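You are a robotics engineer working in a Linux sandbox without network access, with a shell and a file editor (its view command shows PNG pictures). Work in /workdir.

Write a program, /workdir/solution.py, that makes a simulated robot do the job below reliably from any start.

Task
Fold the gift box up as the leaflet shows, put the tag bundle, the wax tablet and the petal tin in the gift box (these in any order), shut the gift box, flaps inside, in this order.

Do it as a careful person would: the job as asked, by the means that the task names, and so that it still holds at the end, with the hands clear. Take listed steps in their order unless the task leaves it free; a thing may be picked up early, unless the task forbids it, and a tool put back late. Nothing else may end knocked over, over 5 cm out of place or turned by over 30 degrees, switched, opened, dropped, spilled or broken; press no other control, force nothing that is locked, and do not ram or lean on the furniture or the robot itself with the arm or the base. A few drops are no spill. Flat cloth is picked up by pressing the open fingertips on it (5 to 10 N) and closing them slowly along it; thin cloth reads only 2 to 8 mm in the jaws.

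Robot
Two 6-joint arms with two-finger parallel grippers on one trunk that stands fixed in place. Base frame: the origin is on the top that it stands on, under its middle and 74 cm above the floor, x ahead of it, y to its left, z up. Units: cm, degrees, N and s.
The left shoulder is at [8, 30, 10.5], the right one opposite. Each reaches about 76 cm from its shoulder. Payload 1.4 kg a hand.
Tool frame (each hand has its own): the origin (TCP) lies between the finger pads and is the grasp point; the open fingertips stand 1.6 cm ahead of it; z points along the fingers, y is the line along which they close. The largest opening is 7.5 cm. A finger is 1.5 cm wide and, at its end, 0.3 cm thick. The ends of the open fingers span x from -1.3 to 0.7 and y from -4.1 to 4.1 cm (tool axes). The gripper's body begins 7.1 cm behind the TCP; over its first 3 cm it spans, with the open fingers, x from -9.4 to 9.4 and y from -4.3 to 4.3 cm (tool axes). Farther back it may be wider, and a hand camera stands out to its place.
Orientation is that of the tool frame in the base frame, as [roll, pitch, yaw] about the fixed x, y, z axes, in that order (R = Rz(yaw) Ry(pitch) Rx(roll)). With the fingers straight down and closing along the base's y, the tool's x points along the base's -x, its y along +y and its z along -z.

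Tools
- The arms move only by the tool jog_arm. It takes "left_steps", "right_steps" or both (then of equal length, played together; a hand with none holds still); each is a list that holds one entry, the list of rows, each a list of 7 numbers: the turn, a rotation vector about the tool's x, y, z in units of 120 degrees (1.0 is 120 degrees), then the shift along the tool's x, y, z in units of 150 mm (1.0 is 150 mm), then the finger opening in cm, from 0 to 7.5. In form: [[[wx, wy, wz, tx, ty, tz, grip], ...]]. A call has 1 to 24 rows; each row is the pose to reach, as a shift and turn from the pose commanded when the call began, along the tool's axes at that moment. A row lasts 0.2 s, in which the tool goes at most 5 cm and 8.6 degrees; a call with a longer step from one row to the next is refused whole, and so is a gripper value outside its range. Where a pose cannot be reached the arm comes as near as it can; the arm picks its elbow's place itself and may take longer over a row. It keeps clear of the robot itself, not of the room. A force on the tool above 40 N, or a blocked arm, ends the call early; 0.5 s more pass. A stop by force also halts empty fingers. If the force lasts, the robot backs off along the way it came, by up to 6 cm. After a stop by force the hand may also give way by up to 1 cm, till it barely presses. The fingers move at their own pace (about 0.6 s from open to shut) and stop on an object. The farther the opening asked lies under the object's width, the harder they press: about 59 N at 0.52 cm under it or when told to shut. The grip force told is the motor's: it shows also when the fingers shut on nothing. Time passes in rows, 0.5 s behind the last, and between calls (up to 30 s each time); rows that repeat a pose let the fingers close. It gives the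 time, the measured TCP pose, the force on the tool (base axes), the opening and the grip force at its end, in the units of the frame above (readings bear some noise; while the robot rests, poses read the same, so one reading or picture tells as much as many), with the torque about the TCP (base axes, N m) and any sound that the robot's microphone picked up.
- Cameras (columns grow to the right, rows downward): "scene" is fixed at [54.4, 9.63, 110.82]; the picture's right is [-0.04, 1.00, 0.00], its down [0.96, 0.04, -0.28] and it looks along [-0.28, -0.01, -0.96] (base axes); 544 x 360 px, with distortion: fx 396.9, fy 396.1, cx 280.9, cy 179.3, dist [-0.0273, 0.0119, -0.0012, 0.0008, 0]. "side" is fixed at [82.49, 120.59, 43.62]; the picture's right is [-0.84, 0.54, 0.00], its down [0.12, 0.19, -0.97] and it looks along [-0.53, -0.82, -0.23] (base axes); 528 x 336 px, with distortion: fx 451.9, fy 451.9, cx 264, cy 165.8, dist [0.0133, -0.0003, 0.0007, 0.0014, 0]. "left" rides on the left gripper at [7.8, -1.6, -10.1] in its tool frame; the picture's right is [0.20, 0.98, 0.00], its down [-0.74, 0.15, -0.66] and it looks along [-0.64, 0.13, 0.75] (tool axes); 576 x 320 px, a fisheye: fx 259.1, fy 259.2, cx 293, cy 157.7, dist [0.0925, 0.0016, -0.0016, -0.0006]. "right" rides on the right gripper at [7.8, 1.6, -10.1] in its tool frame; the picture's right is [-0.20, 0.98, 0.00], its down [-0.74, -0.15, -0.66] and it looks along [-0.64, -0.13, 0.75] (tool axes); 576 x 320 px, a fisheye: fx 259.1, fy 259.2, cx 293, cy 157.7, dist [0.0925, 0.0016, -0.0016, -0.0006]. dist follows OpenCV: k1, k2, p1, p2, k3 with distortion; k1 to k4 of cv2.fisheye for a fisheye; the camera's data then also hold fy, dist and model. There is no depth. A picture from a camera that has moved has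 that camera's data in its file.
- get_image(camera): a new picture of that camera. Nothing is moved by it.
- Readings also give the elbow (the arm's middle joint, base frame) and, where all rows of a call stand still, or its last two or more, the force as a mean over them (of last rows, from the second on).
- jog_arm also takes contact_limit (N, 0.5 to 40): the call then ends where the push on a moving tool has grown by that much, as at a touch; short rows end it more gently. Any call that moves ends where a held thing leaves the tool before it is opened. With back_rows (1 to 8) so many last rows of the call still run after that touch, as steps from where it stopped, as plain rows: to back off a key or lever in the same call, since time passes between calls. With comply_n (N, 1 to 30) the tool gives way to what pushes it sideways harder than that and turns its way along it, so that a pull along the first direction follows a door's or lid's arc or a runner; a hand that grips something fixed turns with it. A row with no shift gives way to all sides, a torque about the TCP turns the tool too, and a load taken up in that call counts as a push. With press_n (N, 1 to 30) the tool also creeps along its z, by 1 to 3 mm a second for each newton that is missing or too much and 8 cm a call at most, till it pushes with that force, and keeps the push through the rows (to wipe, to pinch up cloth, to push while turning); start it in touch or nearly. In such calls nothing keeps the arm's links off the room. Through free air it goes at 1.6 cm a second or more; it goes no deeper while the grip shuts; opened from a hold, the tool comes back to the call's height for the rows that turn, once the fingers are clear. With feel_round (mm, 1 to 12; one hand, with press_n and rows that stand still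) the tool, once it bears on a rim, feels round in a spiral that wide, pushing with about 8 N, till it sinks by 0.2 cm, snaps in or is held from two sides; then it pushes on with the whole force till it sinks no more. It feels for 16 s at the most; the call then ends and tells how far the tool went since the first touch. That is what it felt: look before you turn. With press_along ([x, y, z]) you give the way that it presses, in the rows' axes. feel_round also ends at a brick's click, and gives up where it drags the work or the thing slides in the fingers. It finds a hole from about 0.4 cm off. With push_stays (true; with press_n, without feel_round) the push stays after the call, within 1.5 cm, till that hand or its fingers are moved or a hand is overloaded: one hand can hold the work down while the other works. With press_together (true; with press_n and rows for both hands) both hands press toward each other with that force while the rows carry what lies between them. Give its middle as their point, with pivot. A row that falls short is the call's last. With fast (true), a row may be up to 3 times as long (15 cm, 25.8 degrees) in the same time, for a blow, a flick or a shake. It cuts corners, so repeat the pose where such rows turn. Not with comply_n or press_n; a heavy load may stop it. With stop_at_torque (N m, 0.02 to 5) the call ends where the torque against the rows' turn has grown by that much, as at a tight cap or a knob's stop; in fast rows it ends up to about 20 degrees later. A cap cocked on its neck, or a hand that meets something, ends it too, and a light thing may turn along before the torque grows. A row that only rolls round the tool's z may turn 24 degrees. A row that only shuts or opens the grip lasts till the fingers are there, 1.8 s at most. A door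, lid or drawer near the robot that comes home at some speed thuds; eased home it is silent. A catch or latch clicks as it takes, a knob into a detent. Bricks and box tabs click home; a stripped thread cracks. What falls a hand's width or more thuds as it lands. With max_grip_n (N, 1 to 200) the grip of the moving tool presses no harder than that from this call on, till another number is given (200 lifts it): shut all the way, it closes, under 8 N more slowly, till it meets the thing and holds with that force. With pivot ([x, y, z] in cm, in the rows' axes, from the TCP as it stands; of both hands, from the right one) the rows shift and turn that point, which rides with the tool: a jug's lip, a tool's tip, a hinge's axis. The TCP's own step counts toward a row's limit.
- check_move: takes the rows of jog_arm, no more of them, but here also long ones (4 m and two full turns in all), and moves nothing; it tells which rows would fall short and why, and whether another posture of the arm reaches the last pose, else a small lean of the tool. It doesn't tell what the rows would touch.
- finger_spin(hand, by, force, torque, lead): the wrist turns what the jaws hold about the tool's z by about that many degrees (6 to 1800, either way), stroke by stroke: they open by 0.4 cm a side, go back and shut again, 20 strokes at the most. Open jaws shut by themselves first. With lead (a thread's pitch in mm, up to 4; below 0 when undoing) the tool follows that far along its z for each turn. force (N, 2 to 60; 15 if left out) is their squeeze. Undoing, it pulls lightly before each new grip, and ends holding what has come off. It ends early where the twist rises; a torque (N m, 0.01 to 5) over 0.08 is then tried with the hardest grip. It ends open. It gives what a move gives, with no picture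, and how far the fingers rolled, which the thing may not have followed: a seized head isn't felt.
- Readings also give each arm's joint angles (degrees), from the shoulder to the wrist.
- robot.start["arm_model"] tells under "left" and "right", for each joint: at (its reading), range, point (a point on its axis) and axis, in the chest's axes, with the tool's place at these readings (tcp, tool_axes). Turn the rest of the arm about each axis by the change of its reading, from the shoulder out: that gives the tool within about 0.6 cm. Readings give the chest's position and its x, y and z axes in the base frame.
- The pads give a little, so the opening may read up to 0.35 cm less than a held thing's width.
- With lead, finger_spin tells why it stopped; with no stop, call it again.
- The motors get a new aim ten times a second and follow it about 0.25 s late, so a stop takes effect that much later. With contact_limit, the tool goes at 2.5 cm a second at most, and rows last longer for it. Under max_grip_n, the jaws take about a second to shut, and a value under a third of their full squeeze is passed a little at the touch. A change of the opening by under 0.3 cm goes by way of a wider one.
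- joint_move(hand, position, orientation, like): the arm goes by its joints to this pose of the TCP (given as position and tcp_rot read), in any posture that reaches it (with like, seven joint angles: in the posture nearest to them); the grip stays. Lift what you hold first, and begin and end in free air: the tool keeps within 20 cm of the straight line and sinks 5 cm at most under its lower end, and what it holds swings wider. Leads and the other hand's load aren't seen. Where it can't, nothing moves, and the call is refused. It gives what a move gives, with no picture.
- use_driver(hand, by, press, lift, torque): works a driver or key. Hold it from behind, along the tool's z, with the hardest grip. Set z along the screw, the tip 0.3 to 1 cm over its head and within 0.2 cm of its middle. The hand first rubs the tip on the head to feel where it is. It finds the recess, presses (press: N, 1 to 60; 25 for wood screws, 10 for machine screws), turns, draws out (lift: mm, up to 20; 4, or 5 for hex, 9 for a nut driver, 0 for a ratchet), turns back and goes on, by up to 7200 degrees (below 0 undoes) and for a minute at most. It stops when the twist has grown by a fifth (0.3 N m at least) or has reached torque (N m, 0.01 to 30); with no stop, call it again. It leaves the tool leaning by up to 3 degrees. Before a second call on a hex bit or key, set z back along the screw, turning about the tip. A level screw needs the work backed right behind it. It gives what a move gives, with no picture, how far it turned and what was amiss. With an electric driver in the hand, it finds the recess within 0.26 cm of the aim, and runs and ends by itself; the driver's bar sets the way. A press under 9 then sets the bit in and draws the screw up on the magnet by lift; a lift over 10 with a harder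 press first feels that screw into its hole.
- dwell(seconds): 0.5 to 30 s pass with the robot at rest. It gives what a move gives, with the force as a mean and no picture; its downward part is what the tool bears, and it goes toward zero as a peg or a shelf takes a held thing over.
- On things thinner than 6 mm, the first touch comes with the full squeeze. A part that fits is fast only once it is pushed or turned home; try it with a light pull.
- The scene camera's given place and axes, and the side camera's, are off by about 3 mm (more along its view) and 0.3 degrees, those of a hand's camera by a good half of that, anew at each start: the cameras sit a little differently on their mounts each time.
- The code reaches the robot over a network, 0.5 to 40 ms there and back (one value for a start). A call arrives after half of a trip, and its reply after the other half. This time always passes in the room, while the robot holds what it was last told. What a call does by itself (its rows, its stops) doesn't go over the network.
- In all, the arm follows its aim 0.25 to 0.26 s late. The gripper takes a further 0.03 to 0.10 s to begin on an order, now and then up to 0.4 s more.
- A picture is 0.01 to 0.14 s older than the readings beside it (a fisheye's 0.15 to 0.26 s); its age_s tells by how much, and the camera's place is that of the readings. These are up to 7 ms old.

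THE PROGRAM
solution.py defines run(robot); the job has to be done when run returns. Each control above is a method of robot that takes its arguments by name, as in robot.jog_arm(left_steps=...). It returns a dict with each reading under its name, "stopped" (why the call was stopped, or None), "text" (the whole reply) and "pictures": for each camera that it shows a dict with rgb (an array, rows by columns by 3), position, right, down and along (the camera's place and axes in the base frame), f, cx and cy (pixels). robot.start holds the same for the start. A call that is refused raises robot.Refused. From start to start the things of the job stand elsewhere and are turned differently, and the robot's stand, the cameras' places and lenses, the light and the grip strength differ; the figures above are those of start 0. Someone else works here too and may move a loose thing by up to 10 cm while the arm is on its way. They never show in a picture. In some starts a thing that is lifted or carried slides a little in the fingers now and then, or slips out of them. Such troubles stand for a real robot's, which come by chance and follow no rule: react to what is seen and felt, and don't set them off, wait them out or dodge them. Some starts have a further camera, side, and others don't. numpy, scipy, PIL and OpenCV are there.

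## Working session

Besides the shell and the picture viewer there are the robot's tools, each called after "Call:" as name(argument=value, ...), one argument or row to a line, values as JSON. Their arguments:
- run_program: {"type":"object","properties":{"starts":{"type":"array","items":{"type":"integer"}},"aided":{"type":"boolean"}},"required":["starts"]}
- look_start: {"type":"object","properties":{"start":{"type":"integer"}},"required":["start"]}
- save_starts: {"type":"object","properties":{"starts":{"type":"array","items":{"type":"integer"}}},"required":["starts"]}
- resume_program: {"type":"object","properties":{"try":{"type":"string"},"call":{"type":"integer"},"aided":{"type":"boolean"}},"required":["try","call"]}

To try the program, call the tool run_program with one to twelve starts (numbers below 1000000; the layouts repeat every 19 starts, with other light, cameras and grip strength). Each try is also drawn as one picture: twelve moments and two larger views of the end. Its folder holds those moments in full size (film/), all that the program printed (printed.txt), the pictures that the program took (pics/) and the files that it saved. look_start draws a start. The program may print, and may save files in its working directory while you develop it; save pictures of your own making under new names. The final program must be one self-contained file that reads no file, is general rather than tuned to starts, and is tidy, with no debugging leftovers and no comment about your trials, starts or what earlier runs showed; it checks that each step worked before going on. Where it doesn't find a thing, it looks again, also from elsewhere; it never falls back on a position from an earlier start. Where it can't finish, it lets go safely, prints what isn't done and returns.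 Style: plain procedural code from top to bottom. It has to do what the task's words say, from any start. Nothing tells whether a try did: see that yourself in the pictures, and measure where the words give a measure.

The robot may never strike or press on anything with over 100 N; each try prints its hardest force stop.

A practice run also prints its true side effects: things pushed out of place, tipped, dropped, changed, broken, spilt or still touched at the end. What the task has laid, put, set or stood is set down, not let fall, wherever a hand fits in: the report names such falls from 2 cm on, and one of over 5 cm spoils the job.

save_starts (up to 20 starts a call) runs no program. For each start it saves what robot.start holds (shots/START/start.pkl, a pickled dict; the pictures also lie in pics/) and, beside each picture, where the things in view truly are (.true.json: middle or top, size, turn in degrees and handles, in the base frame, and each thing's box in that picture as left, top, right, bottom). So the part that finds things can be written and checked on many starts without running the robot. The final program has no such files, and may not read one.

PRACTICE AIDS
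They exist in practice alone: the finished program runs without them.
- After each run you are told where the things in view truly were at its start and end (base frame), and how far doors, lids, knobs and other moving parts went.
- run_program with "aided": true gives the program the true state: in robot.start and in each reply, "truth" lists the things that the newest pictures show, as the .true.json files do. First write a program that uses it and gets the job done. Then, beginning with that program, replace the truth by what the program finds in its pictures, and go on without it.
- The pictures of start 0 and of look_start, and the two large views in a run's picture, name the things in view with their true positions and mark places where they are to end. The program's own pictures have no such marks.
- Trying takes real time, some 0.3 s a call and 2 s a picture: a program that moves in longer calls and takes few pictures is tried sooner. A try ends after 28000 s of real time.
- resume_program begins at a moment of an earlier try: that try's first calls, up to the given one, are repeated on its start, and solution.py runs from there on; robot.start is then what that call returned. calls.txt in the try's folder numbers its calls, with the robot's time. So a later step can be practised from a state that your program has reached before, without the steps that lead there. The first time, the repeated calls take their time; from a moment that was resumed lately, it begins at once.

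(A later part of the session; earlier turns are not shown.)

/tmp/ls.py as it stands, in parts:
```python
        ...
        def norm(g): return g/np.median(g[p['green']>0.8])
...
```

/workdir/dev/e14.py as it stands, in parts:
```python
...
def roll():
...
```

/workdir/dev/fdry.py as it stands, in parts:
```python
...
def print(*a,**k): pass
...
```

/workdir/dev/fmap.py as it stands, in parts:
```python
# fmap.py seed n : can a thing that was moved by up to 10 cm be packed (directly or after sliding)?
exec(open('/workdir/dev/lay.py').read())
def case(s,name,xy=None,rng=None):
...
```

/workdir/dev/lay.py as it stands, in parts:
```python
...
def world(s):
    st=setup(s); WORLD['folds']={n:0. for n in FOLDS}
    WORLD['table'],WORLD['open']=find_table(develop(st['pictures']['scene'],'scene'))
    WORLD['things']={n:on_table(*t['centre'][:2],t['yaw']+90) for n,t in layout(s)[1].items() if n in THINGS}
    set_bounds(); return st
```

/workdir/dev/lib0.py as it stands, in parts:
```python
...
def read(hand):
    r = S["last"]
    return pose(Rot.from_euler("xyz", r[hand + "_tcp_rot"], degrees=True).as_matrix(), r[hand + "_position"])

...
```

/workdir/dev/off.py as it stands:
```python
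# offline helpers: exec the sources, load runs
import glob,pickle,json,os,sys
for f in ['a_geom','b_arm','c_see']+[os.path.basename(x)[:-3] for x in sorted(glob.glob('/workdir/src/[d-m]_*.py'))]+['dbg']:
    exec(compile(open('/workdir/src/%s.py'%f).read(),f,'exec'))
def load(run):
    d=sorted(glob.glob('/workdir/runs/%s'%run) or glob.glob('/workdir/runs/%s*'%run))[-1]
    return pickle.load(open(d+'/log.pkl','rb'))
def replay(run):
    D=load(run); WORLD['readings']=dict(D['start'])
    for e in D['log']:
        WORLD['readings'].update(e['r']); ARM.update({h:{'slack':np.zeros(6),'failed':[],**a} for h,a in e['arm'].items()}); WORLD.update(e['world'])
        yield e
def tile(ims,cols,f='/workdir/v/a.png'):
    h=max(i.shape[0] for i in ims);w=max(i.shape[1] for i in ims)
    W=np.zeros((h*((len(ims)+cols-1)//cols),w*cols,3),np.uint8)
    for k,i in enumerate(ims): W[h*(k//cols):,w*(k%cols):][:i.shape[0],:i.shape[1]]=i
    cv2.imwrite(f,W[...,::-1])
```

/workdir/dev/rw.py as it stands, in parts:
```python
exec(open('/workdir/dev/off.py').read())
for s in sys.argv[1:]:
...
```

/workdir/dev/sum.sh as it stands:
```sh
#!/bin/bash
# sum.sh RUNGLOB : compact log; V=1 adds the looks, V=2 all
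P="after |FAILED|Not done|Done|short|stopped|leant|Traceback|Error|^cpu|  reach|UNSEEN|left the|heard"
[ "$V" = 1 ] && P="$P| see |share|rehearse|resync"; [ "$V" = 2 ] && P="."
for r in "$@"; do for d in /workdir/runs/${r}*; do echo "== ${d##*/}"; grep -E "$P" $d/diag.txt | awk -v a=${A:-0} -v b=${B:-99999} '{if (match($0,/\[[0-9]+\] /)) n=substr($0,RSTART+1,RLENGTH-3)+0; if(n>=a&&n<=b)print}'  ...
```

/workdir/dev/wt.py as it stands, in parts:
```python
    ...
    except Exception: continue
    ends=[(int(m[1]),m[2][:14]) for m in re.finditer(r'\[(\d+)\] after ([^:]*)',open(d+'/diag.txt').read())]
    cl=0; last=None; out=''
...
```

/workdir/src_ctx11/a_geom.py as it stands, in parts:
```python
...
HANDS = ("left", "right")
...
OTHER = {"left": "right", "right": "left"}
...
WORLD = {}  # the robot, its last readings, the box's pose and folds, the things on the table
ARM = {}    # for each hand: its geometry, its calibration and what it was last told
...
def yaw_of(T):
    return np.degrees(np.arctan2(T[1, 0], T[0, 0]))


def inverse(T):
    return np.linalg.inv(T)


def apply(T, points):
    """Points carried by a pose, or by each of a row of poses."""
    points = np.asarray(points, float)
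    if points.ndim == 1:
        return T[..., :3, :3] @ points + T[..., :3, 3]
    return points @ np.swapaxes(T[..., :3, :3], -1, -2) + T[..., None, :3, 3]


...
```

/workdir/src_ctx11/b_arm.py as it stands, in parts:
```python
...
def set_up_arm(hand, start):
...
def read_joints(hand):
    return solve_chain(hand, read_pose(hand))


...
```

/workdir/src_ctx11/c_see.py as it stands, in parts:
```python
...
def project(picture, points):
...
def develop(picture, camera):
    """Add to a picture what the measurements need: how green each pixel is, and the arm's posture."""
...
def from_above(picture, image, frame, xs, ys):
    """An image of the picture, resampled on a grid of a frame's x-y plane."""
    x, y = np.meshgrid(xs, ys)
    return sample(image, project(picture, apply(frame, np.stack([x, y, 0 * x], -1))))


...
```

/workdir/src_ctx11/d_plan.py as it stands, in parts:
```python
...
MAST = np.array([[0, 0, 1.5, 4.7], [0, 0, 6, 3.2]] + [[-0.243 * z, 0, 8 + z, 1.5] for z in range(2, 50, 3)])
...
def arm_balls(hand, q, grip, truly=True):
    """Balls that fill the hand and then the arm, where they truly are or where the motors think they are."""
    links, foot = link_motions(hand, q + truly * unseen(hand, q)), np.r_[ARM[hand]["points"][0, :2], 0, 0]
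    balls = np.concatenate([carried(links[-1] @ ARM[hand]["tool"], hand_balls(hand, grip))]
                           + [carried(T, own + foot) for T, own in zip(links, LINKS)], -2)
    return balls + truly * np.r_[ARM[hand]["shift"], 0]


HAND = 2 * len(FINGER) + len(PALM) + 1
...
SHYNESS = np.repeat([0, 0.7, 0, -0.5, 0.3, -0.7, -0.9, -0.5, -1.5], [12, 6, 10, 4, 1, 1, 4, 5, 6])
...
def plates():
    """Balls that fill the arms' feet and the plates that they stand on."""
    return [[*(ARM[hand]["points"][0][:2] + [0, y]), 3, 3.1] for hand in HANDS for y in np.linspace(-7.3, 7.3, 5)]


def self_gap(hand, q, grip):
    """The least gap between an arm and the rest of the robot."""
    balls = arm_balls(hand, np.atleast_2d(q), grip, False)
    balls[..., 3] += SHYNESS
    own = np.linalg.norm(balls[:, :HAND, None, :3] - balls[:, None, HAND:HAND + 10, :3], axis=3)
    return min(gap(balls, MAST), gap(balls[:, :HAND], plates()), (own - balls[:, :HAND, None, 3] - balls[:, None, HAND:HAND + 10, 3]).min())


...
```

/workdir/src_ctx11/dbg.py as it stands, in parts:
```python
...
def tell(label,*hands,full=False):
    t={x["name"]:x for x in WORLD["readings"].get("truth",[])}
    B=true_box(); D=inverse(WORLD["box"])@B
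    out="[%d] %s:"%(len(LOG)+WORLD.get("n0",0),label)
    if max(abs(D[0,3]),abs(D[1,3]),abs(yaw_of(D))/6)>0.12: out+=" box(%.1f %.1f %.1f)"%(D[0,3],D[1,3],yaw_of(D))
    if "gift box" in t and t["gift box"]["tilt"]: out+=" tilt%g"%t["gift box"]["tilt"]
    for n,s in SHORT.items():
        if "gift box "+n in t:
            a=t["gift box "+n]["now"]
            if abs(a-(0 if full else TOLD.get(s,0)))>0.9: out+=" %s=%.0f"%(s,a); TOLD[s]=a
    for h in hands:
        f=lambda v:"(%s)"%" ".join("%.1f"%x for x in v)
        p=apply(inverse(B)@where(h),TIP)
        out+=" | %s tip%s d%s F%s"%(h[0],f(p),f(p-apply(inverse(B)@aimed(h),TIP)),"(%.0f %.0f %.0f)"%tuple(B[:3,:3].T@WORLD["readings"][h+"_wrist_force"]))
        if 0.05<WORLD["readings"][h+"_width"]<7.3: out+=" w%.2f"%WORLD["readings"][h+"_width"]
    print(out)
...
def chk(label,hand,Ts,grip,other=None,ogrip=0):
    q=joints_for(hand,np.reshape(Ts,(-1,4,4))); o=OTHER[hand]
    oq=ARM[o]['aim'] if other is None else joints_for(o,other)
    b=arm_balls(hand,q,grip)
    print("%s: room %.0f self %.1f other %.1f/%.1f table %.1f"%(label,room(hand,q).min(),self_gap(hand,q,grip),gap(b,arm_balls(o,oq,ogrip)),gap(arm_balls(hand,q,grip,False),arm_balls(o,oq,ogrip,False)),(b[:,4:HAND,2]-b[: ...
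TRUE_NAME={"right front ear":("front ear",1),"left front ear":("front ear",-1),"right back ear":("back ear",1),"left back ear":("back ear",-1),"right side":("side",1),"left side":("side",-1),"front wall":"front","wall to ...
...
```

```bash
cd /workdir; export OMP_NUM_THREADS=1 OPENBLAS_NUM_THREADS=1; cat > dev/lean.py <<'E'
exec(open('/workdir/dev/off.py').read())
for g in sys.argv[1:]:
  for d in sorted(glob.glob('/workdir/runs/'+g+'*')):
    if not os.path.exists(d+'/diag.txt') or 'leant' not in open(d+'/diag.txt').read(): continue
    r=d.split('/')[-1]
    try:
      for e in replay(r):
        m=re.search(r'(left|right) (\w+ ?\w*) leant on something, up to (\d+)',e['r']['text'])
        if m:
            h=m[1]; q=read_joints(h); b=arm_balls(h,q,ARM[h]['grip']); p=apply(inverse(WORLD['table']),b[:,:3])
            k=(p[:,1]-b[:,3]).argmin(); k2=(p[:,0]-b[:,3]).argmin()
            print(r,e['n'],m[0][:14],m[3],'q',q.astype(int),'bounds',np.round(WORLD['bounds'],1),'rightmost %.1f (ball %d z%.0f)'%(p[k,1]-b[k,3],k-HAND,p[k,2]),'rear %.1f (ball %d z%.0f)'%(p[k2,0]-b[k2,3],k2-HAND,p[k2,2]),'tyaw %.0f'%yaw_of(WORLD['table']))
    except Exception as x: print(r,'err',x)
E
python3 dev/lean.py 05 04
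```

```text
059_start50 23 right forearm  48 q [ 70 -37 131  57  98  44] bounds [-56.9 -63.   75.9] rightmost -36.6 (ball 6 z37) rear -65.4 (ball 5 z31) tyaw 45
059_start50 24 right forearm  23 q [ 61   2 104  63  95  74] bounds [-56.9 -63.   75.9] rightmost -29.2 (ball 6 z42) rear -50.2 (ball 0 z10) tyaw 45
059_start52 419 right forearm  15 q [-65  -3 111  54  94  14] bounds [-37.5 -70.2  89. ] rightmost -65.3 (ball 15 z29) rear -27.8 (ball 5 z36) tyaw 0
059_start52 420 right forearm  27 q [-67  -4 113  54  95  15] bounds [-37.5 -70.2  89. ] rightmost -65.3 (ball 15 z29) rear -28.1 (ball 5 z36) tyaw 0
059_start52 425 right forearm  15 q [-64  -2 109  55  94  13] bounds [-37.5 -70.2  89. ] rightmost -65.4 (ball 15 z30) rear -27.8 (ball 5 z37) tyaw 0
059_start52 426 right forearm  26 q [-67  -4 111  55  94  14] bounds [-37.5 -70.2  89. ] rightmost -65.4 (ball 15 z29) rear -28.0 (ball 5 z36) tyaw 0
059_start52 429 right forearm  7 q [-66  -4 111  55  94  13] bounds [-37.5 -70.2  89. ] rightmost -65.2 (ball 15 z29) rear -28.0 (ball 5 z36) tyaw 0
046_start6 29 right forearm  6 q [109 -10 127  76 120 -47] bounds [-38.3 -39.   89. ] rightmost -37.1 (ball 5 z37) rear -38.1 (ball 15 z22) tyaw -0
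046_start6 30 right forearm  6 q [111 -10 128  74 122 -41] bounds [-38.3 -39.   89. ] rightmost -37.2 (ball 5 z37) rear -38.8 (ball 15 z22) tyaw -0
046_start6 33 right forearm  6 q [111 -10 128  74 123 -40] bounds [-38.3 -39.   89. ] rightmost -37.2 (ball 5 z37) rear -38.8 (ball 15 z22) tyaw -0
046_start6 34 right forearm  4 q [111 -10 128  74 123 -40] bounds [-38.3 -39.   89. ] rightmost -37.2 (ball 5 z37) rear -38.8 (ball 15 z22) tyaw -0
046_start6 37 right forearm  5 q [111 -10 128  74 123 -40] bounds [-38.3 -39.   89. ] rightmost -37.2 (ball 5 z37) rear -38.8 (ball 15 z22) tyaw -0
046_start6 38 right forearm  6 q [ 111  -58  159   52  134 -115] bounds [-38.3 -39.   89. ] rightmost -53.8 (ball 5 z24) rear -34.3 (ball 15 z22) tyaw -0
046_start7 32 right forearm  47 q [ 96 -11 132  58 135 -53] bounds [-38.5 -39.   89. ] rightmost -38.0 (ball 5 z36) rear -32.5 (ball 15 z22) tyaw 0
046_start7 33 right forearm  33 q [ 38   5 120  68  77  -9] bounds [-38.5 -39.   89. ] rightmost -33.0 (ball 0 z10) rear -28.1 (ball 0 z10) tyaw 0
```

```bash
cd /workdir; export OMP_NUM_THREADS=1 OPENBLAS_NUM_THREADS=1; sed -n '/^def find_table/,/^$/p;' src/c_see.py; grep -n "^def " src/c_see.py | tr '\n' ' '; cat dev/lay.py; ls shots | tr '\n' ' '; python3 - <<'E'
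import pickle
D=pickle.load(open('runs/059_start52/log.pkl','rb'))
last={}
for n,r in [(0,D['start'])]+[(e['n'],e['r']) for e in D['log']]:
    for x in r.get('truth',[]):
        if x['name'] in('wax tablet','tag bundle','petal tin'):
            c=x['centre']
            if x['name'] not in last or abs(c[0]-last[x['name']][0])+abs(c[1]-last[x['name']][1])>2: print(n,x['name'],c); last[x['name']]=c
E
```

```text
def find_table(picture):
    """The table's front edge as a frame whose x points off the table, and whether floor is seen beyond each of its sides."""
    grid = np.arange(-80, 80.01, 0.25)
    colour = from_above(picture, picture["smooth"], np.eye(4), grid, grid)
    card = from_above(picture, picture["green"], np.eye(4), grid, grid) > 0.2
    tint = (colour[..., 0] - colour[..., 2]) / (colour[..., 0] + colour[..., 2] + 10)
    around = (cv2.dilate(np.uint8(card), np.ones((41, 41))) > 0) & ~card
    usable = cv2.erode(~card * from_above(picture, picture["clear"], np.eye(4), grid, grid), np.ones((3, 3)))
    unlike = np.clip((tint - np.median(tint[around])) / 0.16, 0, 1)
    maps = np.float32(np.dstack([usable * unlike, usable * (1 - unlike)]))

13:def mirrored(half): 17:def cut_pattern(): 44:def panel_poses(folds): 51:def panel_map(): 59:def panel_at(x, y): 63:def rim_points(): 74:def panel_grid(number, outline): 88:def folded_rim(folds): 93:def box_rim(): 99:def given_camera(picture): 104:def place_camera(picture, slack=np.zeros(6)): 113:def project(picture, points): 131:def sample(image, pixels): 136:def develop(picture, camera): 153:def not_robot(picture): 170:def look(camera): 174:def expected_edges(picture): 204:def edge_strength(picture, spots, normals, offsets): 211:def agreement(picture): 219:def find_edges(picture, reach): 239:def fit_outline(pictures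, adopt, guess, prior, spread, slack, reaches): 273:def overlap(picture): 281:def climb(merit, best, strides): 288:def search_box(pictures, turns): 302:def rough_wrist_offsets(hand, pictures): 317:def fit_calibration(pictures): 330:def from_above(picture, image, frame, xs, ys): 336:def find_table(picture): exec(open('/workdir/dev/off.py').read())
def layout(s):
    th={}
    for f in glob.glob('/workdir/shots/%d/pics/*.true.json'%s):
        for t in json.load(open(f))['things']: th[t['name']]=t
    return true_box(list(th.values())),th
def setup(s):
    st=pickle.load(open('/workdir/shots/%d/start.pkl'%s,'rb'))
    WORLD.update(readings=dict(st), slip=np.zeros(6), folds={}, clicks=0)
    for h in HANDS: set_up_arm(h,st)
    WORLD['box']=layout(s)[0]
    return st
def world(s):
    st=setup(s); WORLD['folds']={n:0. for n in FOLDS}
    WORLD['table'],WORLD['open']=find_table(develop(st['pictures']['scene'],'scene'))
    WORLD['things']={n:on_table(*t['centre'][:2],t['yaw']+90) for n,t in layout(s)[1].items() if n in THINGS}
    set_bounds(); return st
0 1 10 11 12 13 14 15 16 17 18 2 3 4 5 6 7 8 9 0 tag bundle [18.0, -39.7, 0.8]
0 wax tablet [11.2, -56.9, 0.8]
0 petal tin [25.7, 15.8, 0.9]
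44 petal tin [24.6, 19.1, 3.5]
411 tag bundle [28.6, -23.5, 6.2]
412 tag bundle [26.5, -12.6, 6.1]
437 wax tablet [30.8, -30.7, 5.1]
438 wax tablet [17.1, -9.5, 6.2]
450 tag bundle [20.8, -2.2, 1.2]
450 wax tablet [19.6, -12.1, 1.2]
474 petal tin [19.6, -7.2, 6.0]
486 tag bundle [27.9, -9.5, 1.1]
486 wax tablet [17.9, -9.4, 1.1]
486 petal tin [22.8, -8.9, 1.2]
498 tag bundle [27.8, -6.9, 1.1]
528 tag bundle [27.9, -9.0, 1.1]
547 tag bundle [22.1, -5.3, 1.1]
547 wax tablet [12.4, -7.5, 1.1]
547 petal tin [17.3, -7.2, 1.2]
```

```bash
cd /workdir; export OMP_NUM_THREADS=1 OPENBLAS_NUM_THREADS=1; sed -n '330,361p' src/c_see.py; sed -n '136,172p' src/c_see.py; python3 - <<'E'
exec(open('/workdir/dev/lay.py').read())
ims=[]
for s in range(19):
    st=world(s)
    p=develop(st['pictures']['scene'],'scene'); im=st['pictures']['scene']['rgb'].copy()
    b,r,l=WORLD['bounds']
    for a,c in (([b,r,0],[0,r,0]),([b,r,0],[b,l,0])):
        pts=apply(WORLD['table'],np.linspace(a,c,30)); px=project(p,pts)
        px=px[0] if isinstance(px,tuple) else px
        for u in px: cv2.circle(im,(int(u[0]),int(u[1])),2,(255,0,0),-1)
    cv2.putText(im,str(s),(250,340),0,1.2,(255,255,0),3)
    ims.append(cv2.resize(im,(380,252),interpolation=cv2.INTER_AREA))
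tile(ims,5)
E
```

```text
def from_above(picture, image, frame, xs, ys):
    """An image of the picture, resampled on a grid of a frame's x-y plane."""
    x, y = np.meshgrid(xs, ys)
    return sample(image, project(picture, apply(frame, np.stack([x, y, 0 * x], -1))))


def find_table(picture):
    """The table's front edge as a frame whose x points off the table, and whether floor is seen beyond each of its sides."""
    grid = np.arange(-80, 80.01, 0.25)
    colour = from_above(picture, picture["smooth"], np.eye(4), grid, grid)
    card = from_above(picture, picture["green"], np.eye(4), grid, grid) > 0.2
    tint = (colour[..., 0] - colour[..., 2]) / (colour[..., 0] + colour[..., 2] + 10)
    around = (cv2.dilate(np.uint8(card), np.ones((41, 41))) > 0) & ~card
    usable = cv2.erode(~card * from_above(picture, picture["clear"], np.eye(4), grid, grid), np.ones((3, 3)))
    unlike = np.clip((tint - np.median(tint[around])) / 0.16, 0, 1)
    maps = np.float32(np.dstack([usable * unlike, usable * (1 - unlike)]))

    def turned(yaw):
        return cv2.warpAffine(maps, cv2.getRotationMatrix2D((len(grid) // 2,) * 2, float(yaw), 1), maps.shape[:2])

    def edge_at(yaw, width):
        floor, top = np.moveaxis(turned(yaw), 2, 0)
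        steps = (top[:, :-2 * width] * floor[:, 2 * width:] - floor[:, :-2 * width] * top[:, 2 * width:]).sum(0)
        steps[grid[width:-width] < max(15, heading(yaw) @ WORLD["box"][:3, 3] - 5)] = 0
        return steps.max(), yaw, grid[width + steps.argmax()]

    yaw = max(edge_at(yaw_of(WORLD["box"]) + change, 5) for change in range(-60, 61, 2))[1]
    _, yaw, distance = max(edge_at(yaw + change, 2) for change in np.arange(-2.5, 2.6, 0.25))
    floor = turned(yaw)[:, (grid > distance - 45) & (grid < distance - 3), 0] > 0.8
    is_open = {s: floor[s * grid > 25].sum() / 16 > 180 for s in (1, -1)}
    distance -= 2.5 * max(0, heading(yaw) @ picture["position"] - distance) / picture["position"][2]
    return on_table(*distance * heading(yaw)[:2], yaw), is_open
def develop(picture, camera):
    """Add to a picture what the measurements need: how green each pixel is, and the arm's posture."""
    smooth = cv2.GaussianBlur(picture["rgb"].astype(np.float32), (0, 0), 0.7)
    excess = np.maximum(smooth[..., 1] - smooth[..., 0], 0)
    green = excess / (smooth[..., 1] + smooth[..., 0] + 12)
    green /= np.median(green[green > 0.12]) if (green > 0.12).any() else 1.0
    picture = dict(picture, camera=camera, smooth=smooth, green=np.minimum(green, 1),
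                   cues=np.dstack([np.minimum(green, 1) / 0.7, np.log(excess + 3) / 0.4]))
    if camera in HANDS:
        tool = given_camera(picture) @ inverse(ARM[camera]["mount"])
        picture["joints"] = solve_chain(camera, tool) - PLAY * ARM[camera]["lead"] / FRICTION
    place_camera(picture)
    picture["clear"] = not_robot(picture)
    picture["card"] = cv2.resize((2 * picture["green"] - 1) * picture["clear"], None, fx=0.5, fy=0.5, interpolation=cv2.INTER_AREA)
    return picture


def not_robot(picture):
    """1 on the pixels that the robot does not hide."""
    name, camera, mask = picture["camera"], picture["pose"], np.ones(picture["green"].shape, np.float32)
    balls = np.vstack([MAST] + [arm_balls(hand, read_joints(hand), ARM[hand]["grip"]) for hand in HANDS if hand != name])
    circle = turn(UP, np.arange(0, 360, 30))[:, :, 0]
    for *centre, radius in balls:
        ray = centre - camera[:3, 3]
        if ray @ camera[:3, 2] > radius:
            ring = centre + (radius + 1.0) * circle @ facing(ray, camera[:3, 0]).T
            cv2.fillPoly(mask, [np.int32(project(picture, ring))], 0)
    for s in (1, -1) * (name in HANDS):
        finger = (FINGER_CORNERS + [0, WORLD["readings"][name + "_width"] / 2, 0]) * [1, s, 1]
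        for corners in (finger, PALM_CORNERS * [1, s, 1]):
            cv2.fillPoly(mask, [cv2.convexHull(np.int32(project(picture, apply(camera @ inverse(ARM[name]["mount"]), corners))))], 0)
    return cv2.erode(mask, np.ones((13, 13)) if name in HANDS else np.ones((3, 3)), borderValue=0)


def look(camera):
    return develop(note(WORLD["robot"].get_image(camera=camera))["pictures"][camera], camera)
```

View /workdir/v/a.png

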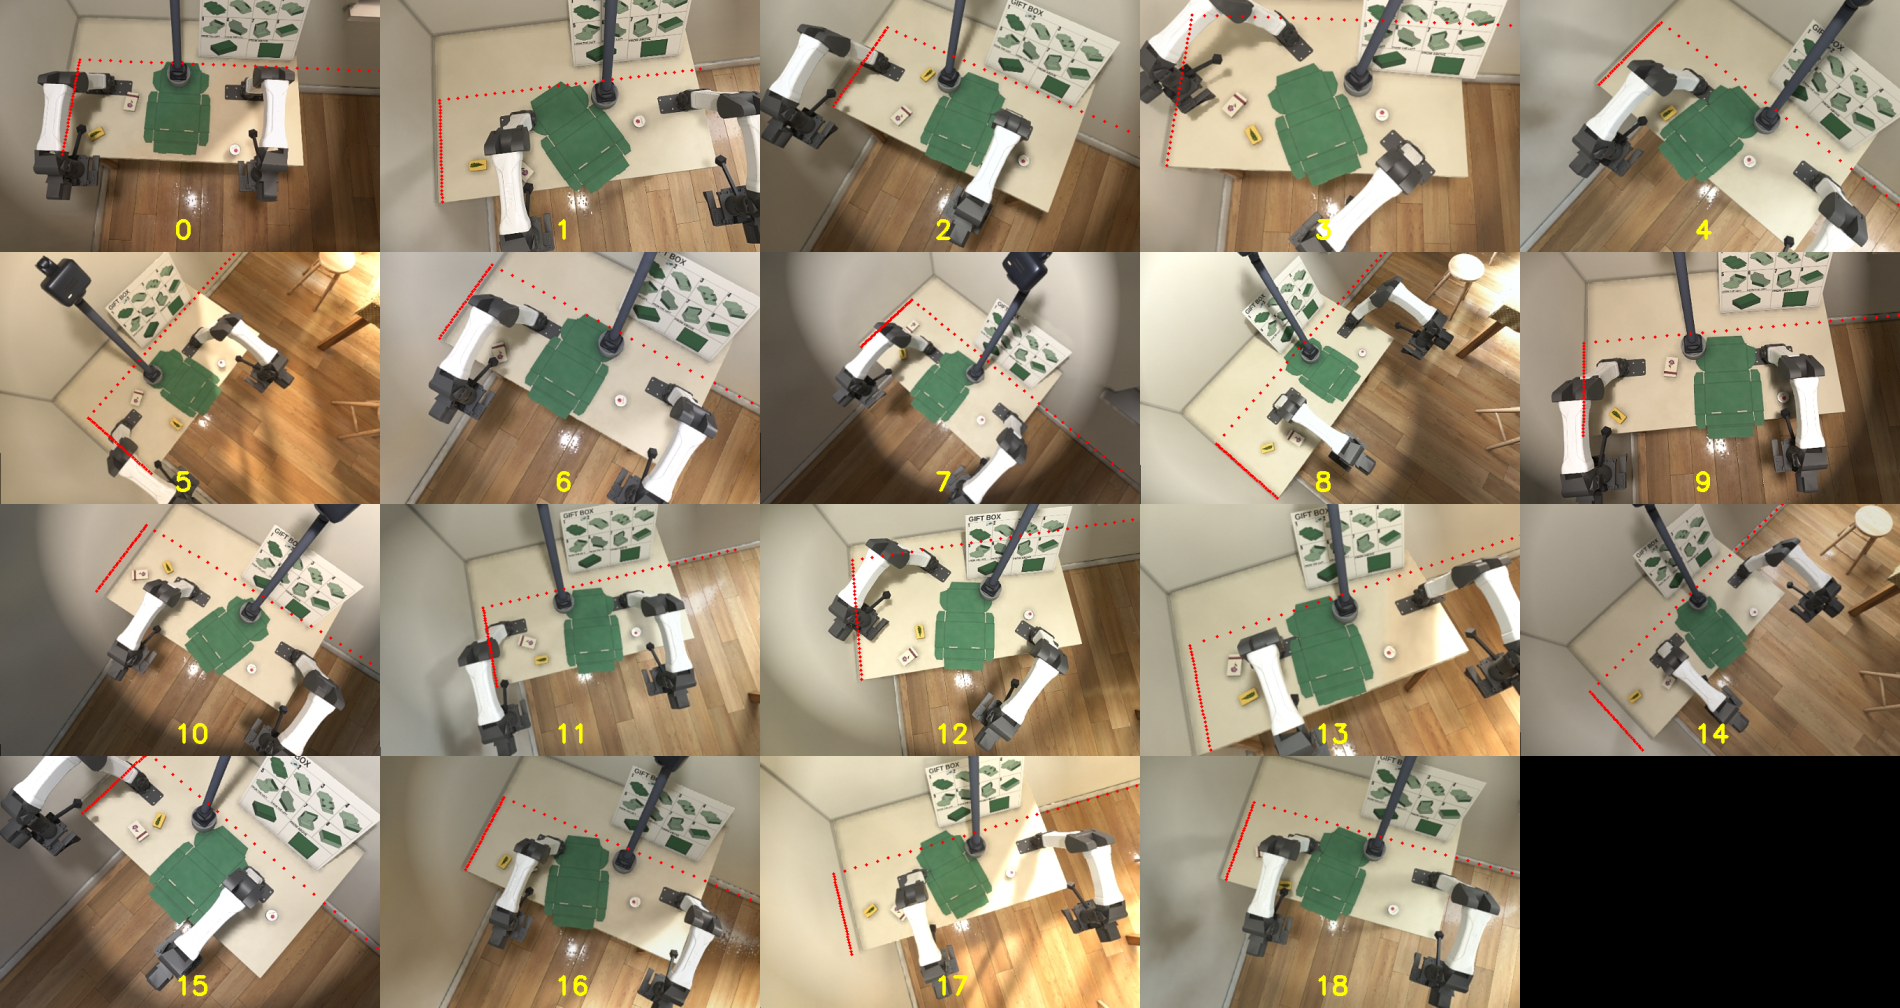

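```bash
cd /workdir; export OMP_NUM_THREADS=1 OPENBLAS_NUM_THREADS=1; cat > dev/wall.py <<'E'
exec(open('/workdir/dev/lay.py').read())
def seams(picture):
    xs, ys = np.arange(-100, -3, 0.5), np.arange(-110, 110, 0.5)
    light = from_above(picture, np.log(picture["smooth"].sum(2) + 24), WORLD["table"], xs, ys)
    usable = cv2.erode(from_above(picture, picture["clear"], WORLD["table"], xs, ys), np.ones((11, 11)))>0.9
    out=[]
    for axis, grid in ((0, ys), (1, xs)):
        dark = np.minimum(np.roll(light, 5, axis), np.roll(light, -5, axis)) - light
        score = (np.clip(dark / 0.06, -1, 1) * usable)
        score = (score[:, xs>-58] if axis==0 else score[np.abs(ys)<55]).sum(1 - axis) / 2
        for sel in ((grid < -30), (grid > 30)) if axis==0 else (grid<-40,):
            s=score*sel; k=s.argmax(); s2=(s*(np.abs(grid-grid[k])>3)).max()
            out.append('%6.1f (%2.0f/%2.0f)'%(grid[k],s[k],s2))
    return ' '.join(out)
for s in range(19):
    st=world(s); print(s,np.round(WORLD['bounds'],1),seams(develop(st['pictures']['scene'],'scene')))
for d in sorted(glob.glob('runs/059*')+glob.glob('runs/052*')):
    D=pickle.load(open(d+'/log.pkl','rb')); st=D['start']; WORLD['readings']=dict(st)
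    for h in HANDS: set_up_arm(h,st)
    WORLD['table']=D['log'][3]['world']['table']; WORLD['slip']=np.zeros(6)
    print(d[5:],int(d.split('start')[1])%19,seams(develop(st['pictures']['scene'],'scene')))
E
python3 dev/wall.py
```

```text
0 [-43.1 -45.6  89. ]  -50.0 (10/ 0)   60.0 (15/ 9)  -66.5 (24/11)
1 [-37.9 -62.3  39. ]  -65.0 (54/ 0)   38.0 ( 3/ 3)  -67.0 (36/-0)
2 [-43.8 -39.  104.8]  -44.5 (24/ 0)   62.5 (19/ 7)  -87.5 (18/ 5)
3 [-57. -63.  76.]  -65.5 (12/ 1)   38.5 (14/14) -100.0 ( 0/-0)
4 [-37.9 -62.3  89. ]  -64.5 (43/ 1)   38.5 ( 5/ 5)  -67.0 (21/10)
5 [-43.8 -39.   91.9]  -45.5 (26/-0)   85.0 (14/ 7)  -65.5 ( 8/ 7)
6 [-38.3 -61.5  89. ]  -60.0 ( 9/ 1)   63.5 ( 8/ 8)  -83.5 (20/ 4)
7 [-42.7 -61.1  89. ]  -65.0 (30/ 7)   37.5 (24/14)  -67.0 (10/10)
8 [-39.  -63.9  89. ]  -64.5 (54/ 2)   86.0 (15/11)  -65.0 (27/ 6)
9 [-37.3 -44.9  96.6]  -44.5 (26/ 0)   61.5 (19/18)  -66.5 (12/ 9)
10 [-43.1 -69.6  89. ]  -64.5 (54/ 0)   63.5 (12/ 6)  -66.0 (28/ 4)
11 [-38.7 -39.1  93.4]  -45.0 (26/-0)   77.5 (23/17)  -67.0 ( 7/ 4)
12 [-57.1 -63.   79. ]  -65.5 (13/ 1)   37.5 (23/20)  -66.0 ( 5/ 0)
13 [-38.8 -58.5  89. ]  -64.0 (54/ 0)   38.0 ( 4/ 0)  -65.0 (36/-0)
14 [-38.4 -70.4  89. ]  -64.5 (54/ 2)   85.5 (21/13)  -67.0 (38/ 3)
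15 [-38.2 -39.  108.5]  -42.5 ( 7/ 0)   57.5 (38/21)  -84.5 (21/14)
16 [-38.  -61.9  89. ]  -63.5 (54/ 0)   40.0 ( 7/ 5)  -67.0 (30/11)
17 [-38.8 -69.1  89. ]  -65.0 (54/ 0)   56.5 ( 8/ 8)  -66.5 (32/-0)
18 [-38.6 -61.3  89. ]  -65.5 (54/ 0)   62.0 (10/ 6)  -81.5 ( 9/ 5)
052_start0 0  -50.0 (10/ 0)   60.0 (15/ 7)  -66.5 (23/11)
052_start20 1  -65.0 (54/ 0)   64.0 ( 4/ 3)  -66.5 (30/ 3)
052_start21 2  -45.5 (18/ 0)   59.0 (54/20)  -67.0 ( 9/ 6)
052_start22 3  -66.0 (14/ 2)   38.5 (26/ 3)  -67.0 (31/ 3)
052_start25 6  -60.5 (54/ 2)   90.0 (11/ 8)  -67.0 (29/-0)
052_start26 7  -65.0 (45/ 2)   66.0 (20/13)  -82.5 (17/12)
052_start27 8  -66.0 (54/ 2)   65.0 ( 7/ 2)  -65.5 (29/18)
052_start28 9  -45.0 (22/ 0)   74.5 ( 5/ 4)  -65.0 (24/ 8)
052_start31 12  -65.0 (15/ 1)   41.0 (14/ 0) -100.0 ( 0/-0)
052_start37 18  -65.5 (54/ 0)   37.5 (18/ 0)  -65.5 (22/11)
059_start40 2  -45.5 (22/-0)   98.0 (22/ 8)  -65.5 (24/ 4)
059_start42 4  -66.5 (54/ 0)   37.0 ( 5/ 1)  -66.0 (40/ 6)
059_start43 5  -45.5 (27/-0)   84.5 (13/12)  -66.0 ( 8/ 7)
059_start48 10  -65.0 (54/-0)   82.0 (26/11)  -65.5 (33/ 6)
059_start49 11  -44.5 (23/ 0)   78.5 (12/ 9)  -66.0 (19/ 2)
059_start50 12  -65.0 (17/ 1)  105.5 (23/23)  -79.5 ( 5/-0)
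059_start51 13  -65.0 (54/ 0)   38.0 ( 8/ 0)  -65.5 (37/ 0)
059_start52 14  -65.5 (54/ 1)   64.0 ( 5/ 2)  -65.5 (31/ 3)
059_start53 15  -43.5 ( 6/ 0)   69.5 (21/17)  -82.0 (24/10)
059_start54 16  -64.0 (22/ 6)   38.5 (23/ 4)  -65.0 (27/ 4)
059_start55 17  -65.5 (54/ 0)   87.5 (24/16)  -67.0 (27/ 7)
059_start56 18  -66.0 (42/ 2)   67.5 (22/19)  -83.5 (13/10)
```

```bash
cd /workdir; export OMP_NUM_THREADS=1 OPENBLAS_NUM_THREADS=1; V=2 A=377 B=402 W=200 dev/sum.sh 059_start43; python3 - <<'E'
exec(open('/workdir/dev/off.py').read())
for e in replay('059_start43'):
    if e['n'] in (377,380,389,392,395,397,398,399,400,401,402,403):
        h='right';q=read_joints(h)
        print(e['n'],{k[:3]:v[:2,3].round(1).tolist() for k,v in WORLD['things'].items()},WORLD['box'][:2,3],'%.0f'%yaw_of(WORLD['box']),'q',q.astype(int),'aim',ARM[h]['aim'].astype(int),'self %.1f'%self_gap(h,q,ARM[h]['grip']), np.array(e['r'].get('right_joint angles',[0])).astype(int))
print(ARM['right']['range'].T)
E
```

```text
== 059_start43
[377] see wax .98 moved(-.1 -.6 1.2) slr(.1 .0 -.0) ERR box(-.15 .15 -.0) wax(-.1 .1 -1)
[377] put wax tablet in: box(.2 -.2 .0) FLAP=73 W+=85
PLAN put tag bundle in 3.84 | l az18 dip75 cam-162 itself .1 fingers 1.3 load 1.3 | r az91 dip73 cam-94 joints 1.2 | gap 1.8
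PLAN get tag bundle into open 2.42 | r az56 dip80 cam102 itself 1.0 | l az85 dip71 cam-92 joints 1.5 | gap 31.3
 reach right 5.0
[381] see tag .98 slr(.0 .0 .0) ERR box(-.16 .10 -.1) tag(-.2 .2 -3)
[382] 3: box(.2 -.1 .1) | r tip(4.5 -21.8 1.8) d(-.0 -.2 .2) F(0 -1 14)
[383] 7: box(.2 -.1 .1) | r tip(3.1 -18.7 1.8) d(.4 -.2 .2) F(-2 -4 10)
[384] 9: box(.2 -.1 .1) | r tip(2.5 -18.7 6.8) d(-.3 -.2 .3) F(0 -1 -2)
[389] see tag .97 moved(-.4 .4 -.2) slr(.0 .0 .0) ERR box(-.08 .03 -.3) tag(-.1 .3 -2)
[389] get tag bundle into open: FLAP=73 W+=85
PLAN put tag bundle in inf
PLAN put tag bundle in inf
PLAN get tag bundle into open 2.20 | r az85 dip65 cam132 joints 1.3 | l az85 dip71 cam-91 joints 1.5 | gap 30.8
 reach right 4.0
[393] see tag .98 slr(.1 .1 -.0) ERR box(-.14 .06 -.3) tag(-.1 .3 -2)
[394] 3: box(.1 -.1 .3) BW=20 | r tip(3.6 -18.9 1.9) d(-.0 -.1 .3) F(-0 -2 14)
[395] 7: box(.1 -.1 .3) | r tip(2.2 -15.6 1.8) d(.3 .1 .2) F(0 -5 8)
[396] 9: box(.1 -.1 .3) | r tip(1.8 -15.7 6.6) d(-.1 -.0 -.0) F(1 -2 -4)
 [398] right hand short: row 6 (row 6: arm would meet robot's body; short by 1.2 cm and 7.0 degrees)
 [399] right hand short: row 4 (row 4: arm would meet robot's body; short by 3.1 cm and 5.0 degrees)
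 [400] right hand short: row 1 (row 1: arm would meet robot's body; short by 1.4 cm and 6.0 degrees)
 resync right [ 39.68 14.87 5.13 13.71 -27.16 156. ]
 [401] right hand short: row 1 (row 1: arm would meet robot's body; short by 1.8 cm and 7.0 degrees)
[402] see tag .91 slr(.1 .1 -.1) ERR box(-.14 -.02 -.2) tag(.0 .3 -0)
[402] get tag bundle into open: box(.1 .0 .2) BW=20 W-=86
PLAN put tag bundle in inf
 rehearse [ 22. -11.] -103 [0.8 .2] [0.7]
 rehearse [21. -8.] -90 [0.8 .2] [0.3]
 rehearse [19. -9.] -105 [] [0.3]
 rehearse [22. 11.] 103 [] [0.7]
 rehearse [19. 9.] 105 [] [1.9]
 rehearse [20. -7.] -85 [0.8 .2] [0.4]
 rehearse [20. 0.] -85 [0.2] [0.4 .5]
PLAN move .51 | r az90 dip90 cam-90 | l az85 dip71 cam-92 joints 1.5 | gap 21.4
377 {'tag': [1.0, -14.2], 'wax': [17.3, -9.3], 'pet': [25.0, 28.2]} [22.85 -9.44] -90 q [ 0 10 73 76 89  0] aim [ 0 10 73 76 89  0] self 8.9 [0]
380 {'tag': [1.0, -14.2], 'wax': [17.0, -9.5], 'pet': [25.0, 28.2]} [22.29 -9.3 ] -88 q [128  -9 123  72  92 -65] aim [128  -9 124  72  93 -65] self 7.1 [0]
389 {'tag': [4.0, -12.5], 'wax': [17.0, -9.5], 'pet': [25.0, 28.2]} [22.24 -9.29] -89 q [ 0 11 73 77 89  0] aim [ 0 10 73 76 89  0] self 8.9 [0]
392 {'tag': [4.3, -13.0], 'wax': [17.4, -9.0], 'pet': [25.0, 28.2]} [22.67 -8.87] -89 q [132  -7 129  75 106 -86] aim [133  -7 128  75 106 -86] self 7.1 [0]
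395 {'tag': [4.3, -13.0], 'wax': [17.4, -9.1], 'pet': [25.0, 28.2]} [22.68 -8.9 ] -89 q [123  -5 138  60 109 -96] aim [123  -4 138  60 109 -96] self 4.9 [123  -5   0 138  61 109 -96]
397 {'tag': [21.8, 17.3], 'wax': [17.4, -9.1], 'pet': [25.0, 28.2]} [22.68 -8.9 ] -89 q [123 -10 130  72 109 -96] aim [123  -9 130  73 109 -96] self 5.5 [0]
398 {'tag': [21.8, 17.3], 'wax': [17.4, -9.1], 'pet': [25.0, 28.2]} [22.68 -8.9 ] -89 q [113  -4 131  76 100 -90] aim [ 0 10 73 76 89  0] self 2.3 [113  -4   0 131  76 100 -90]
399 {'tag': [21.8, 17.3], 'wax': [17.4, -9.1], 'pet': [25.0, 28.2]} [22.68 -8.9 ] -89 q [114   1 130  70  93 -82] aim [ 0 10 73 76 89  0] self 1.9 [114   1   0 130  70  93 -82]
400 {'tag': [21.8, 17.3], 'wax': [17.4, -9.1], 'pet': [25.0, 28.2]} [22.68 -8.9 ] -89 q [114   1 130  70  92 -82] aim [ 0 10 73 76 89  0] self 1.9 [114   1   0 130  70  93 -82]
401 {'tag': [21.8, 17.3], 'wax': [17.4, -9.1], 'pet': [25.0, 28.2]} [22.68 -8.9 ] -89 q [114   1 130  70  93 -82] aim [ 0 10 73 76 89  0] self 1.9 [114   1   0 130  70  93 -82]
402 {'tag': [21.8, 17.3], 'wax': [17.4, -9.1], 'pet': [25.0, 28.2]} [22.68 -8.9 ] -89 q [114   1 130  70  93 -82] aim [ 0 10 73 76 89  0] self 1.9 [0]
403 {'tag': [7.5, -11.7], 'wax': [17.3, -9.1], 'pet': [25.0, 28.2]} [22.6  -8.91] -89 q [114   0 131  72  92 -82] aim [ 37  -3 113  68  89  34] self 1.9 [114   0   0 131  72  92 -82]
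[[-148.  -70.    2.  -88.    2. -118.]
 [ 173.  118.  175.   88.  178.  118.]]
```

View /workdir/runs/059_start43/film.png

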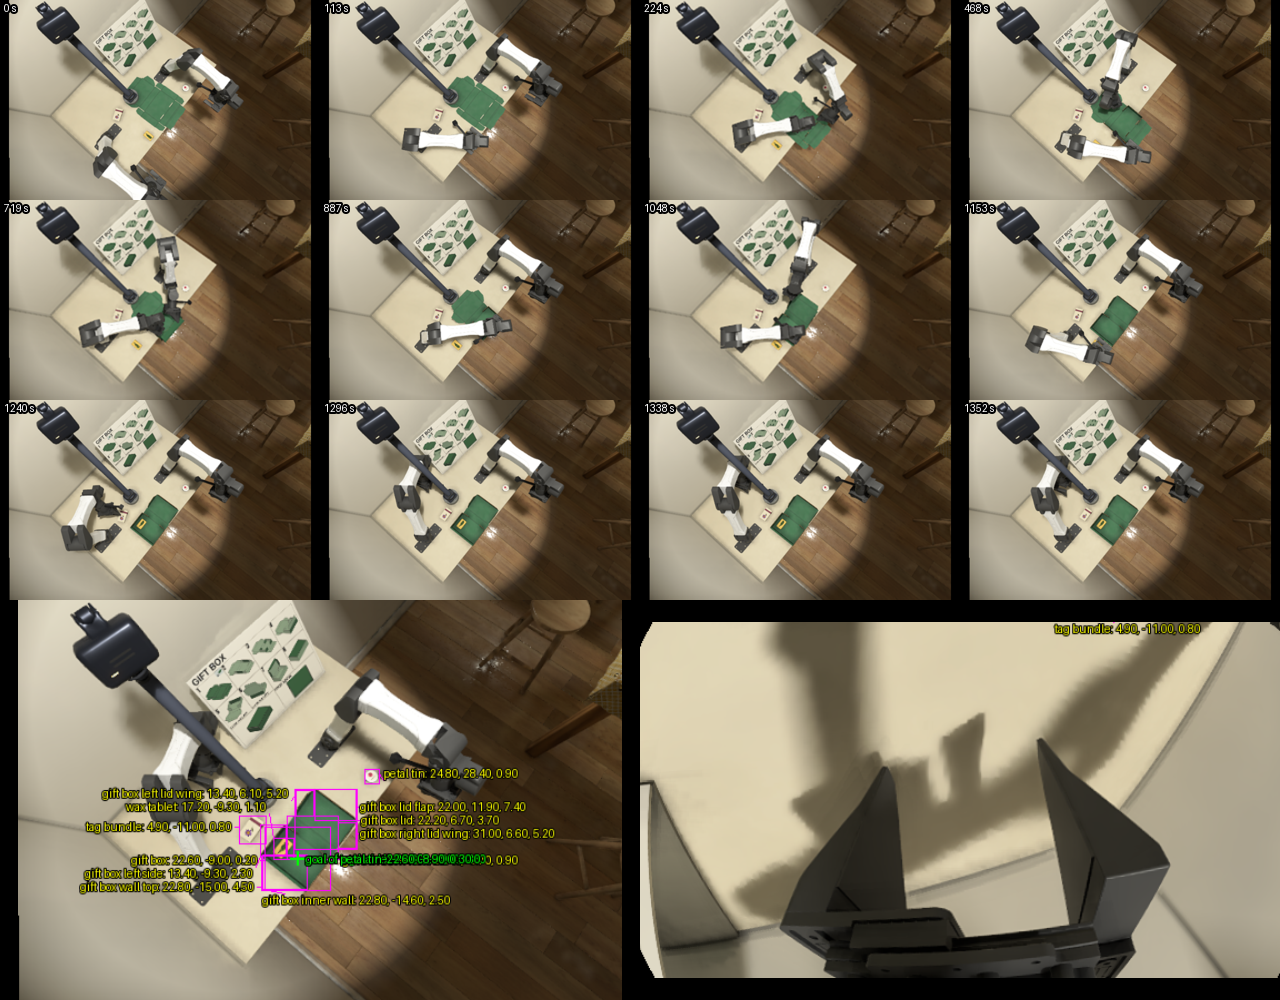

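```bash
cd /workdir; export OMP_NUM_THREADS=1 OPENBLAS_NUM_THREADS=1; cat > dev/meet.py <<'E'
exec(open('/workdir/dev/off.py').read())
for g in sys.argv[1:]:
  for d in sorted(glob.glob('/workdir/runs/'+g+'*')):
    if not os.path.exists(d+'/diag.txt') or 'would meet' not in open(d+'/diag.txt').read(): continue
    r=d.split('/')[-1]; last=None
    for e in replay(r):
        m=re.search(r'(left|right) hand.*would meet ([^;]*)',e['r']['text'])
        if m:
            h=m[1]; q=read_joints(h)
            if last is not None and np.abs(q-last).max()<12: continue
            last=q
            b=arm_balls(h,q,ARM[h]['grip'],False); b[:,3]+=SHYNESS
            def near(a,c):
                c=np.array(c); D=cdist(a[:,:3],c[:,:3])-a[:,3:]-c[:,3]; i,j=np.unravel_index(D.argmin(),D.shape); return '%.1f(%d,%d)'%(D.min(),i,j)
            o=OTHER[h]
            print(r,e['n'],h,m[2],q.astype(int),'mast',near(b,MAST),'plate',near(b[:HAND],plates()),'own',near(b[:HAND],b[HAND:HAND+10]),'other',near(b,arm_balls(o,read_joints(o),ARM[o]['grip'],False)))
print(HAND)
E
python3 dev/meet.py 05
cat > dev/hold.py <<'E'
exec(open('/workdir/dev/off.py').read())
import collections
S=collections.defaultdict(list)
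for g in sys.argv[1:]:
  for d in sorted(glob.glob('/workdir/runs/'+g+'*')):
    r=d.split('/')[-1]; ends=[(int(m[1]),m[2][:14]) for m in re.finditer(r'\[(\d+)\] after ([^:]*)',open(d+'/diag.txt').read())]
    cur={h:[] for h in HANDS}
    for e in replay(r):
        lab=next((l for n,l in ends if n>=e['n']),'?')
        if 'passed its limit' in e['r']['text']: print(r,e['n'],lab,re.search(r'row \d+ \(\w+',e['r']['text'])[0],{h[0]:np.round(v[-4:]).tolist() for h,v in cur.items() if v})
        for h in HANDS:
            if h+'_wrist_force' not in e['r']: continue
            if abs(ARM[h]['push'][2]+22)<0.01 and ARM[h]['grip']==0: cur[h].append(np.linalg.norm(e['r'][h+'_wrist_force'])); L=lab
            elif cur[h]: S[L].append((cur[h][0],max(cur[h]))); cur[h]=[]
for k,v in S.items(): print(k,len(v),'first',np.percentile(np.array(v)[:,0],[0,10,50,90,100]).round(),'max',np.percentile(np.array(v)[:,1],[0,10,50,90,100]).round())
E
python3 dev/hold.py 059 052
```

```text
050_start21 8 left the robot's body [ 35 -24 131  68  65 -30] mast 15.8(1,0) plate 7.1(1,0) own 1.8(32,1) other 36.2(15,35)
050_start21 16 left the robot's body [ 13 -25 144  67  61  85] mast 15.6(0,0) plate 5.2(6,0) own 2.0(14,0) other 37.9(32,35)
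050_start23 22 right the robot's body [  3 -27 132  70  68 -31] mast 23.6(0,0) plate 9.4(0,9) own 1.7(32,1) other 44.7(14,9)
050_start24 8 left the robot's body [ 75 -43 138  54  96 -21] mast 9.8(15,4) plate 8.2(1,0) own 2.1(32,0) other 34.1(14,35)
050_start31 61 left the robot's body [-31 -17 154  33  44  11] mast 22.3(38,10) plate 6.4(32,1) own 2.3(32,0) other 17.3(32,22)
052_start22 423 left the other arm [43 -7 85 71 84 16] mast 20.2(32,7) plate 25.3(32,0) own 9.4(28,9) other 0.9(15,45)
052_start28 7 left the robot's body [  8 -17 132  61  61 -19] mast 21.7(1,0) plate 10.2(32,2) own 2.4(32,1) other 41.2(15,8)
059_start40 399 right the robot's body [ 99  -1 132  80 100 -48] mast 1.9(48,4) plate 2.5(2,9) own 5.2(8,0) other 28.8(48,33)
059_start43 398 right the robot's body [113  -4 131  76 100 -90] mast 2.3(48,5) plate 4.9(2,9) own 7.4(22,0) other 31.9(48,33)
059_start43 407 right the robot's body [127  34  77  86  71 -75] mast 1.3(32,4) plate 22.1(32,0) own 8.0(28,9) other 26.2(32,33)
059_start53 5 left the robot's body [ -6 -13 130  67  55 -21] mast 24.2(33,0) plate 11.2(32,2) own 2.0(32,1) other 45.2(15,8)
33
059_start40 228 crease the fro row 2 (right {'r': [26.0, 25.0, 25.0, 25.0]}
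059_start42 293 lock the inner row 2 (left {'r': [25.0, 25.0, 25.0, 24.0]}
059_start50 239 crease the fro row 2 (right {'r': [25.0, 25.0, 24.0, 24.0]}
059_start50 287 raise the back row 23 (left {}
059_start52 97 move the box w row 2 (right {}
059_start52 297 lock the inner row 2 (left {'r': [26.0, 27.0, 25.0, 26.0]}
052_start26 51 move the box w row 7 (right {}
052_start31 226 crease the fro row 2 (right {'r': [24.0, 24.0, 23.0, 23.0]}
052_start31 273 raise the back row 23 (left {}
052_start37 65 move the box w row 8 (right {}
raise a side 46 first [22. 23. 25. 26. 28.] max [24. 25. 26. 27. 30.]
turn an ear in 87 first [21. 23. 25. 27. 32.] max [23. 24. 26. 28. 32.]
raise the fron 21 first [22. 23. 24. 26. 28.] max [24. 24. 25. 27. 28.]
crease the fro 21 first [22. 24. 25. 28. 28.] max [24. 24. 27. 29. 29.]
lock the inner 26 first [ 7. 23. 24. 25. 29.] max [ 7. 25. 26. 28. 30.]
turn a wing in 34 first [22. 24. 25. 28. 31.] max [22. 24. 26. 29. 33.]
turn the flap  17 first [21. 23. 25. 26. 27.] max [22. 24. 26. 27. 28.]
```

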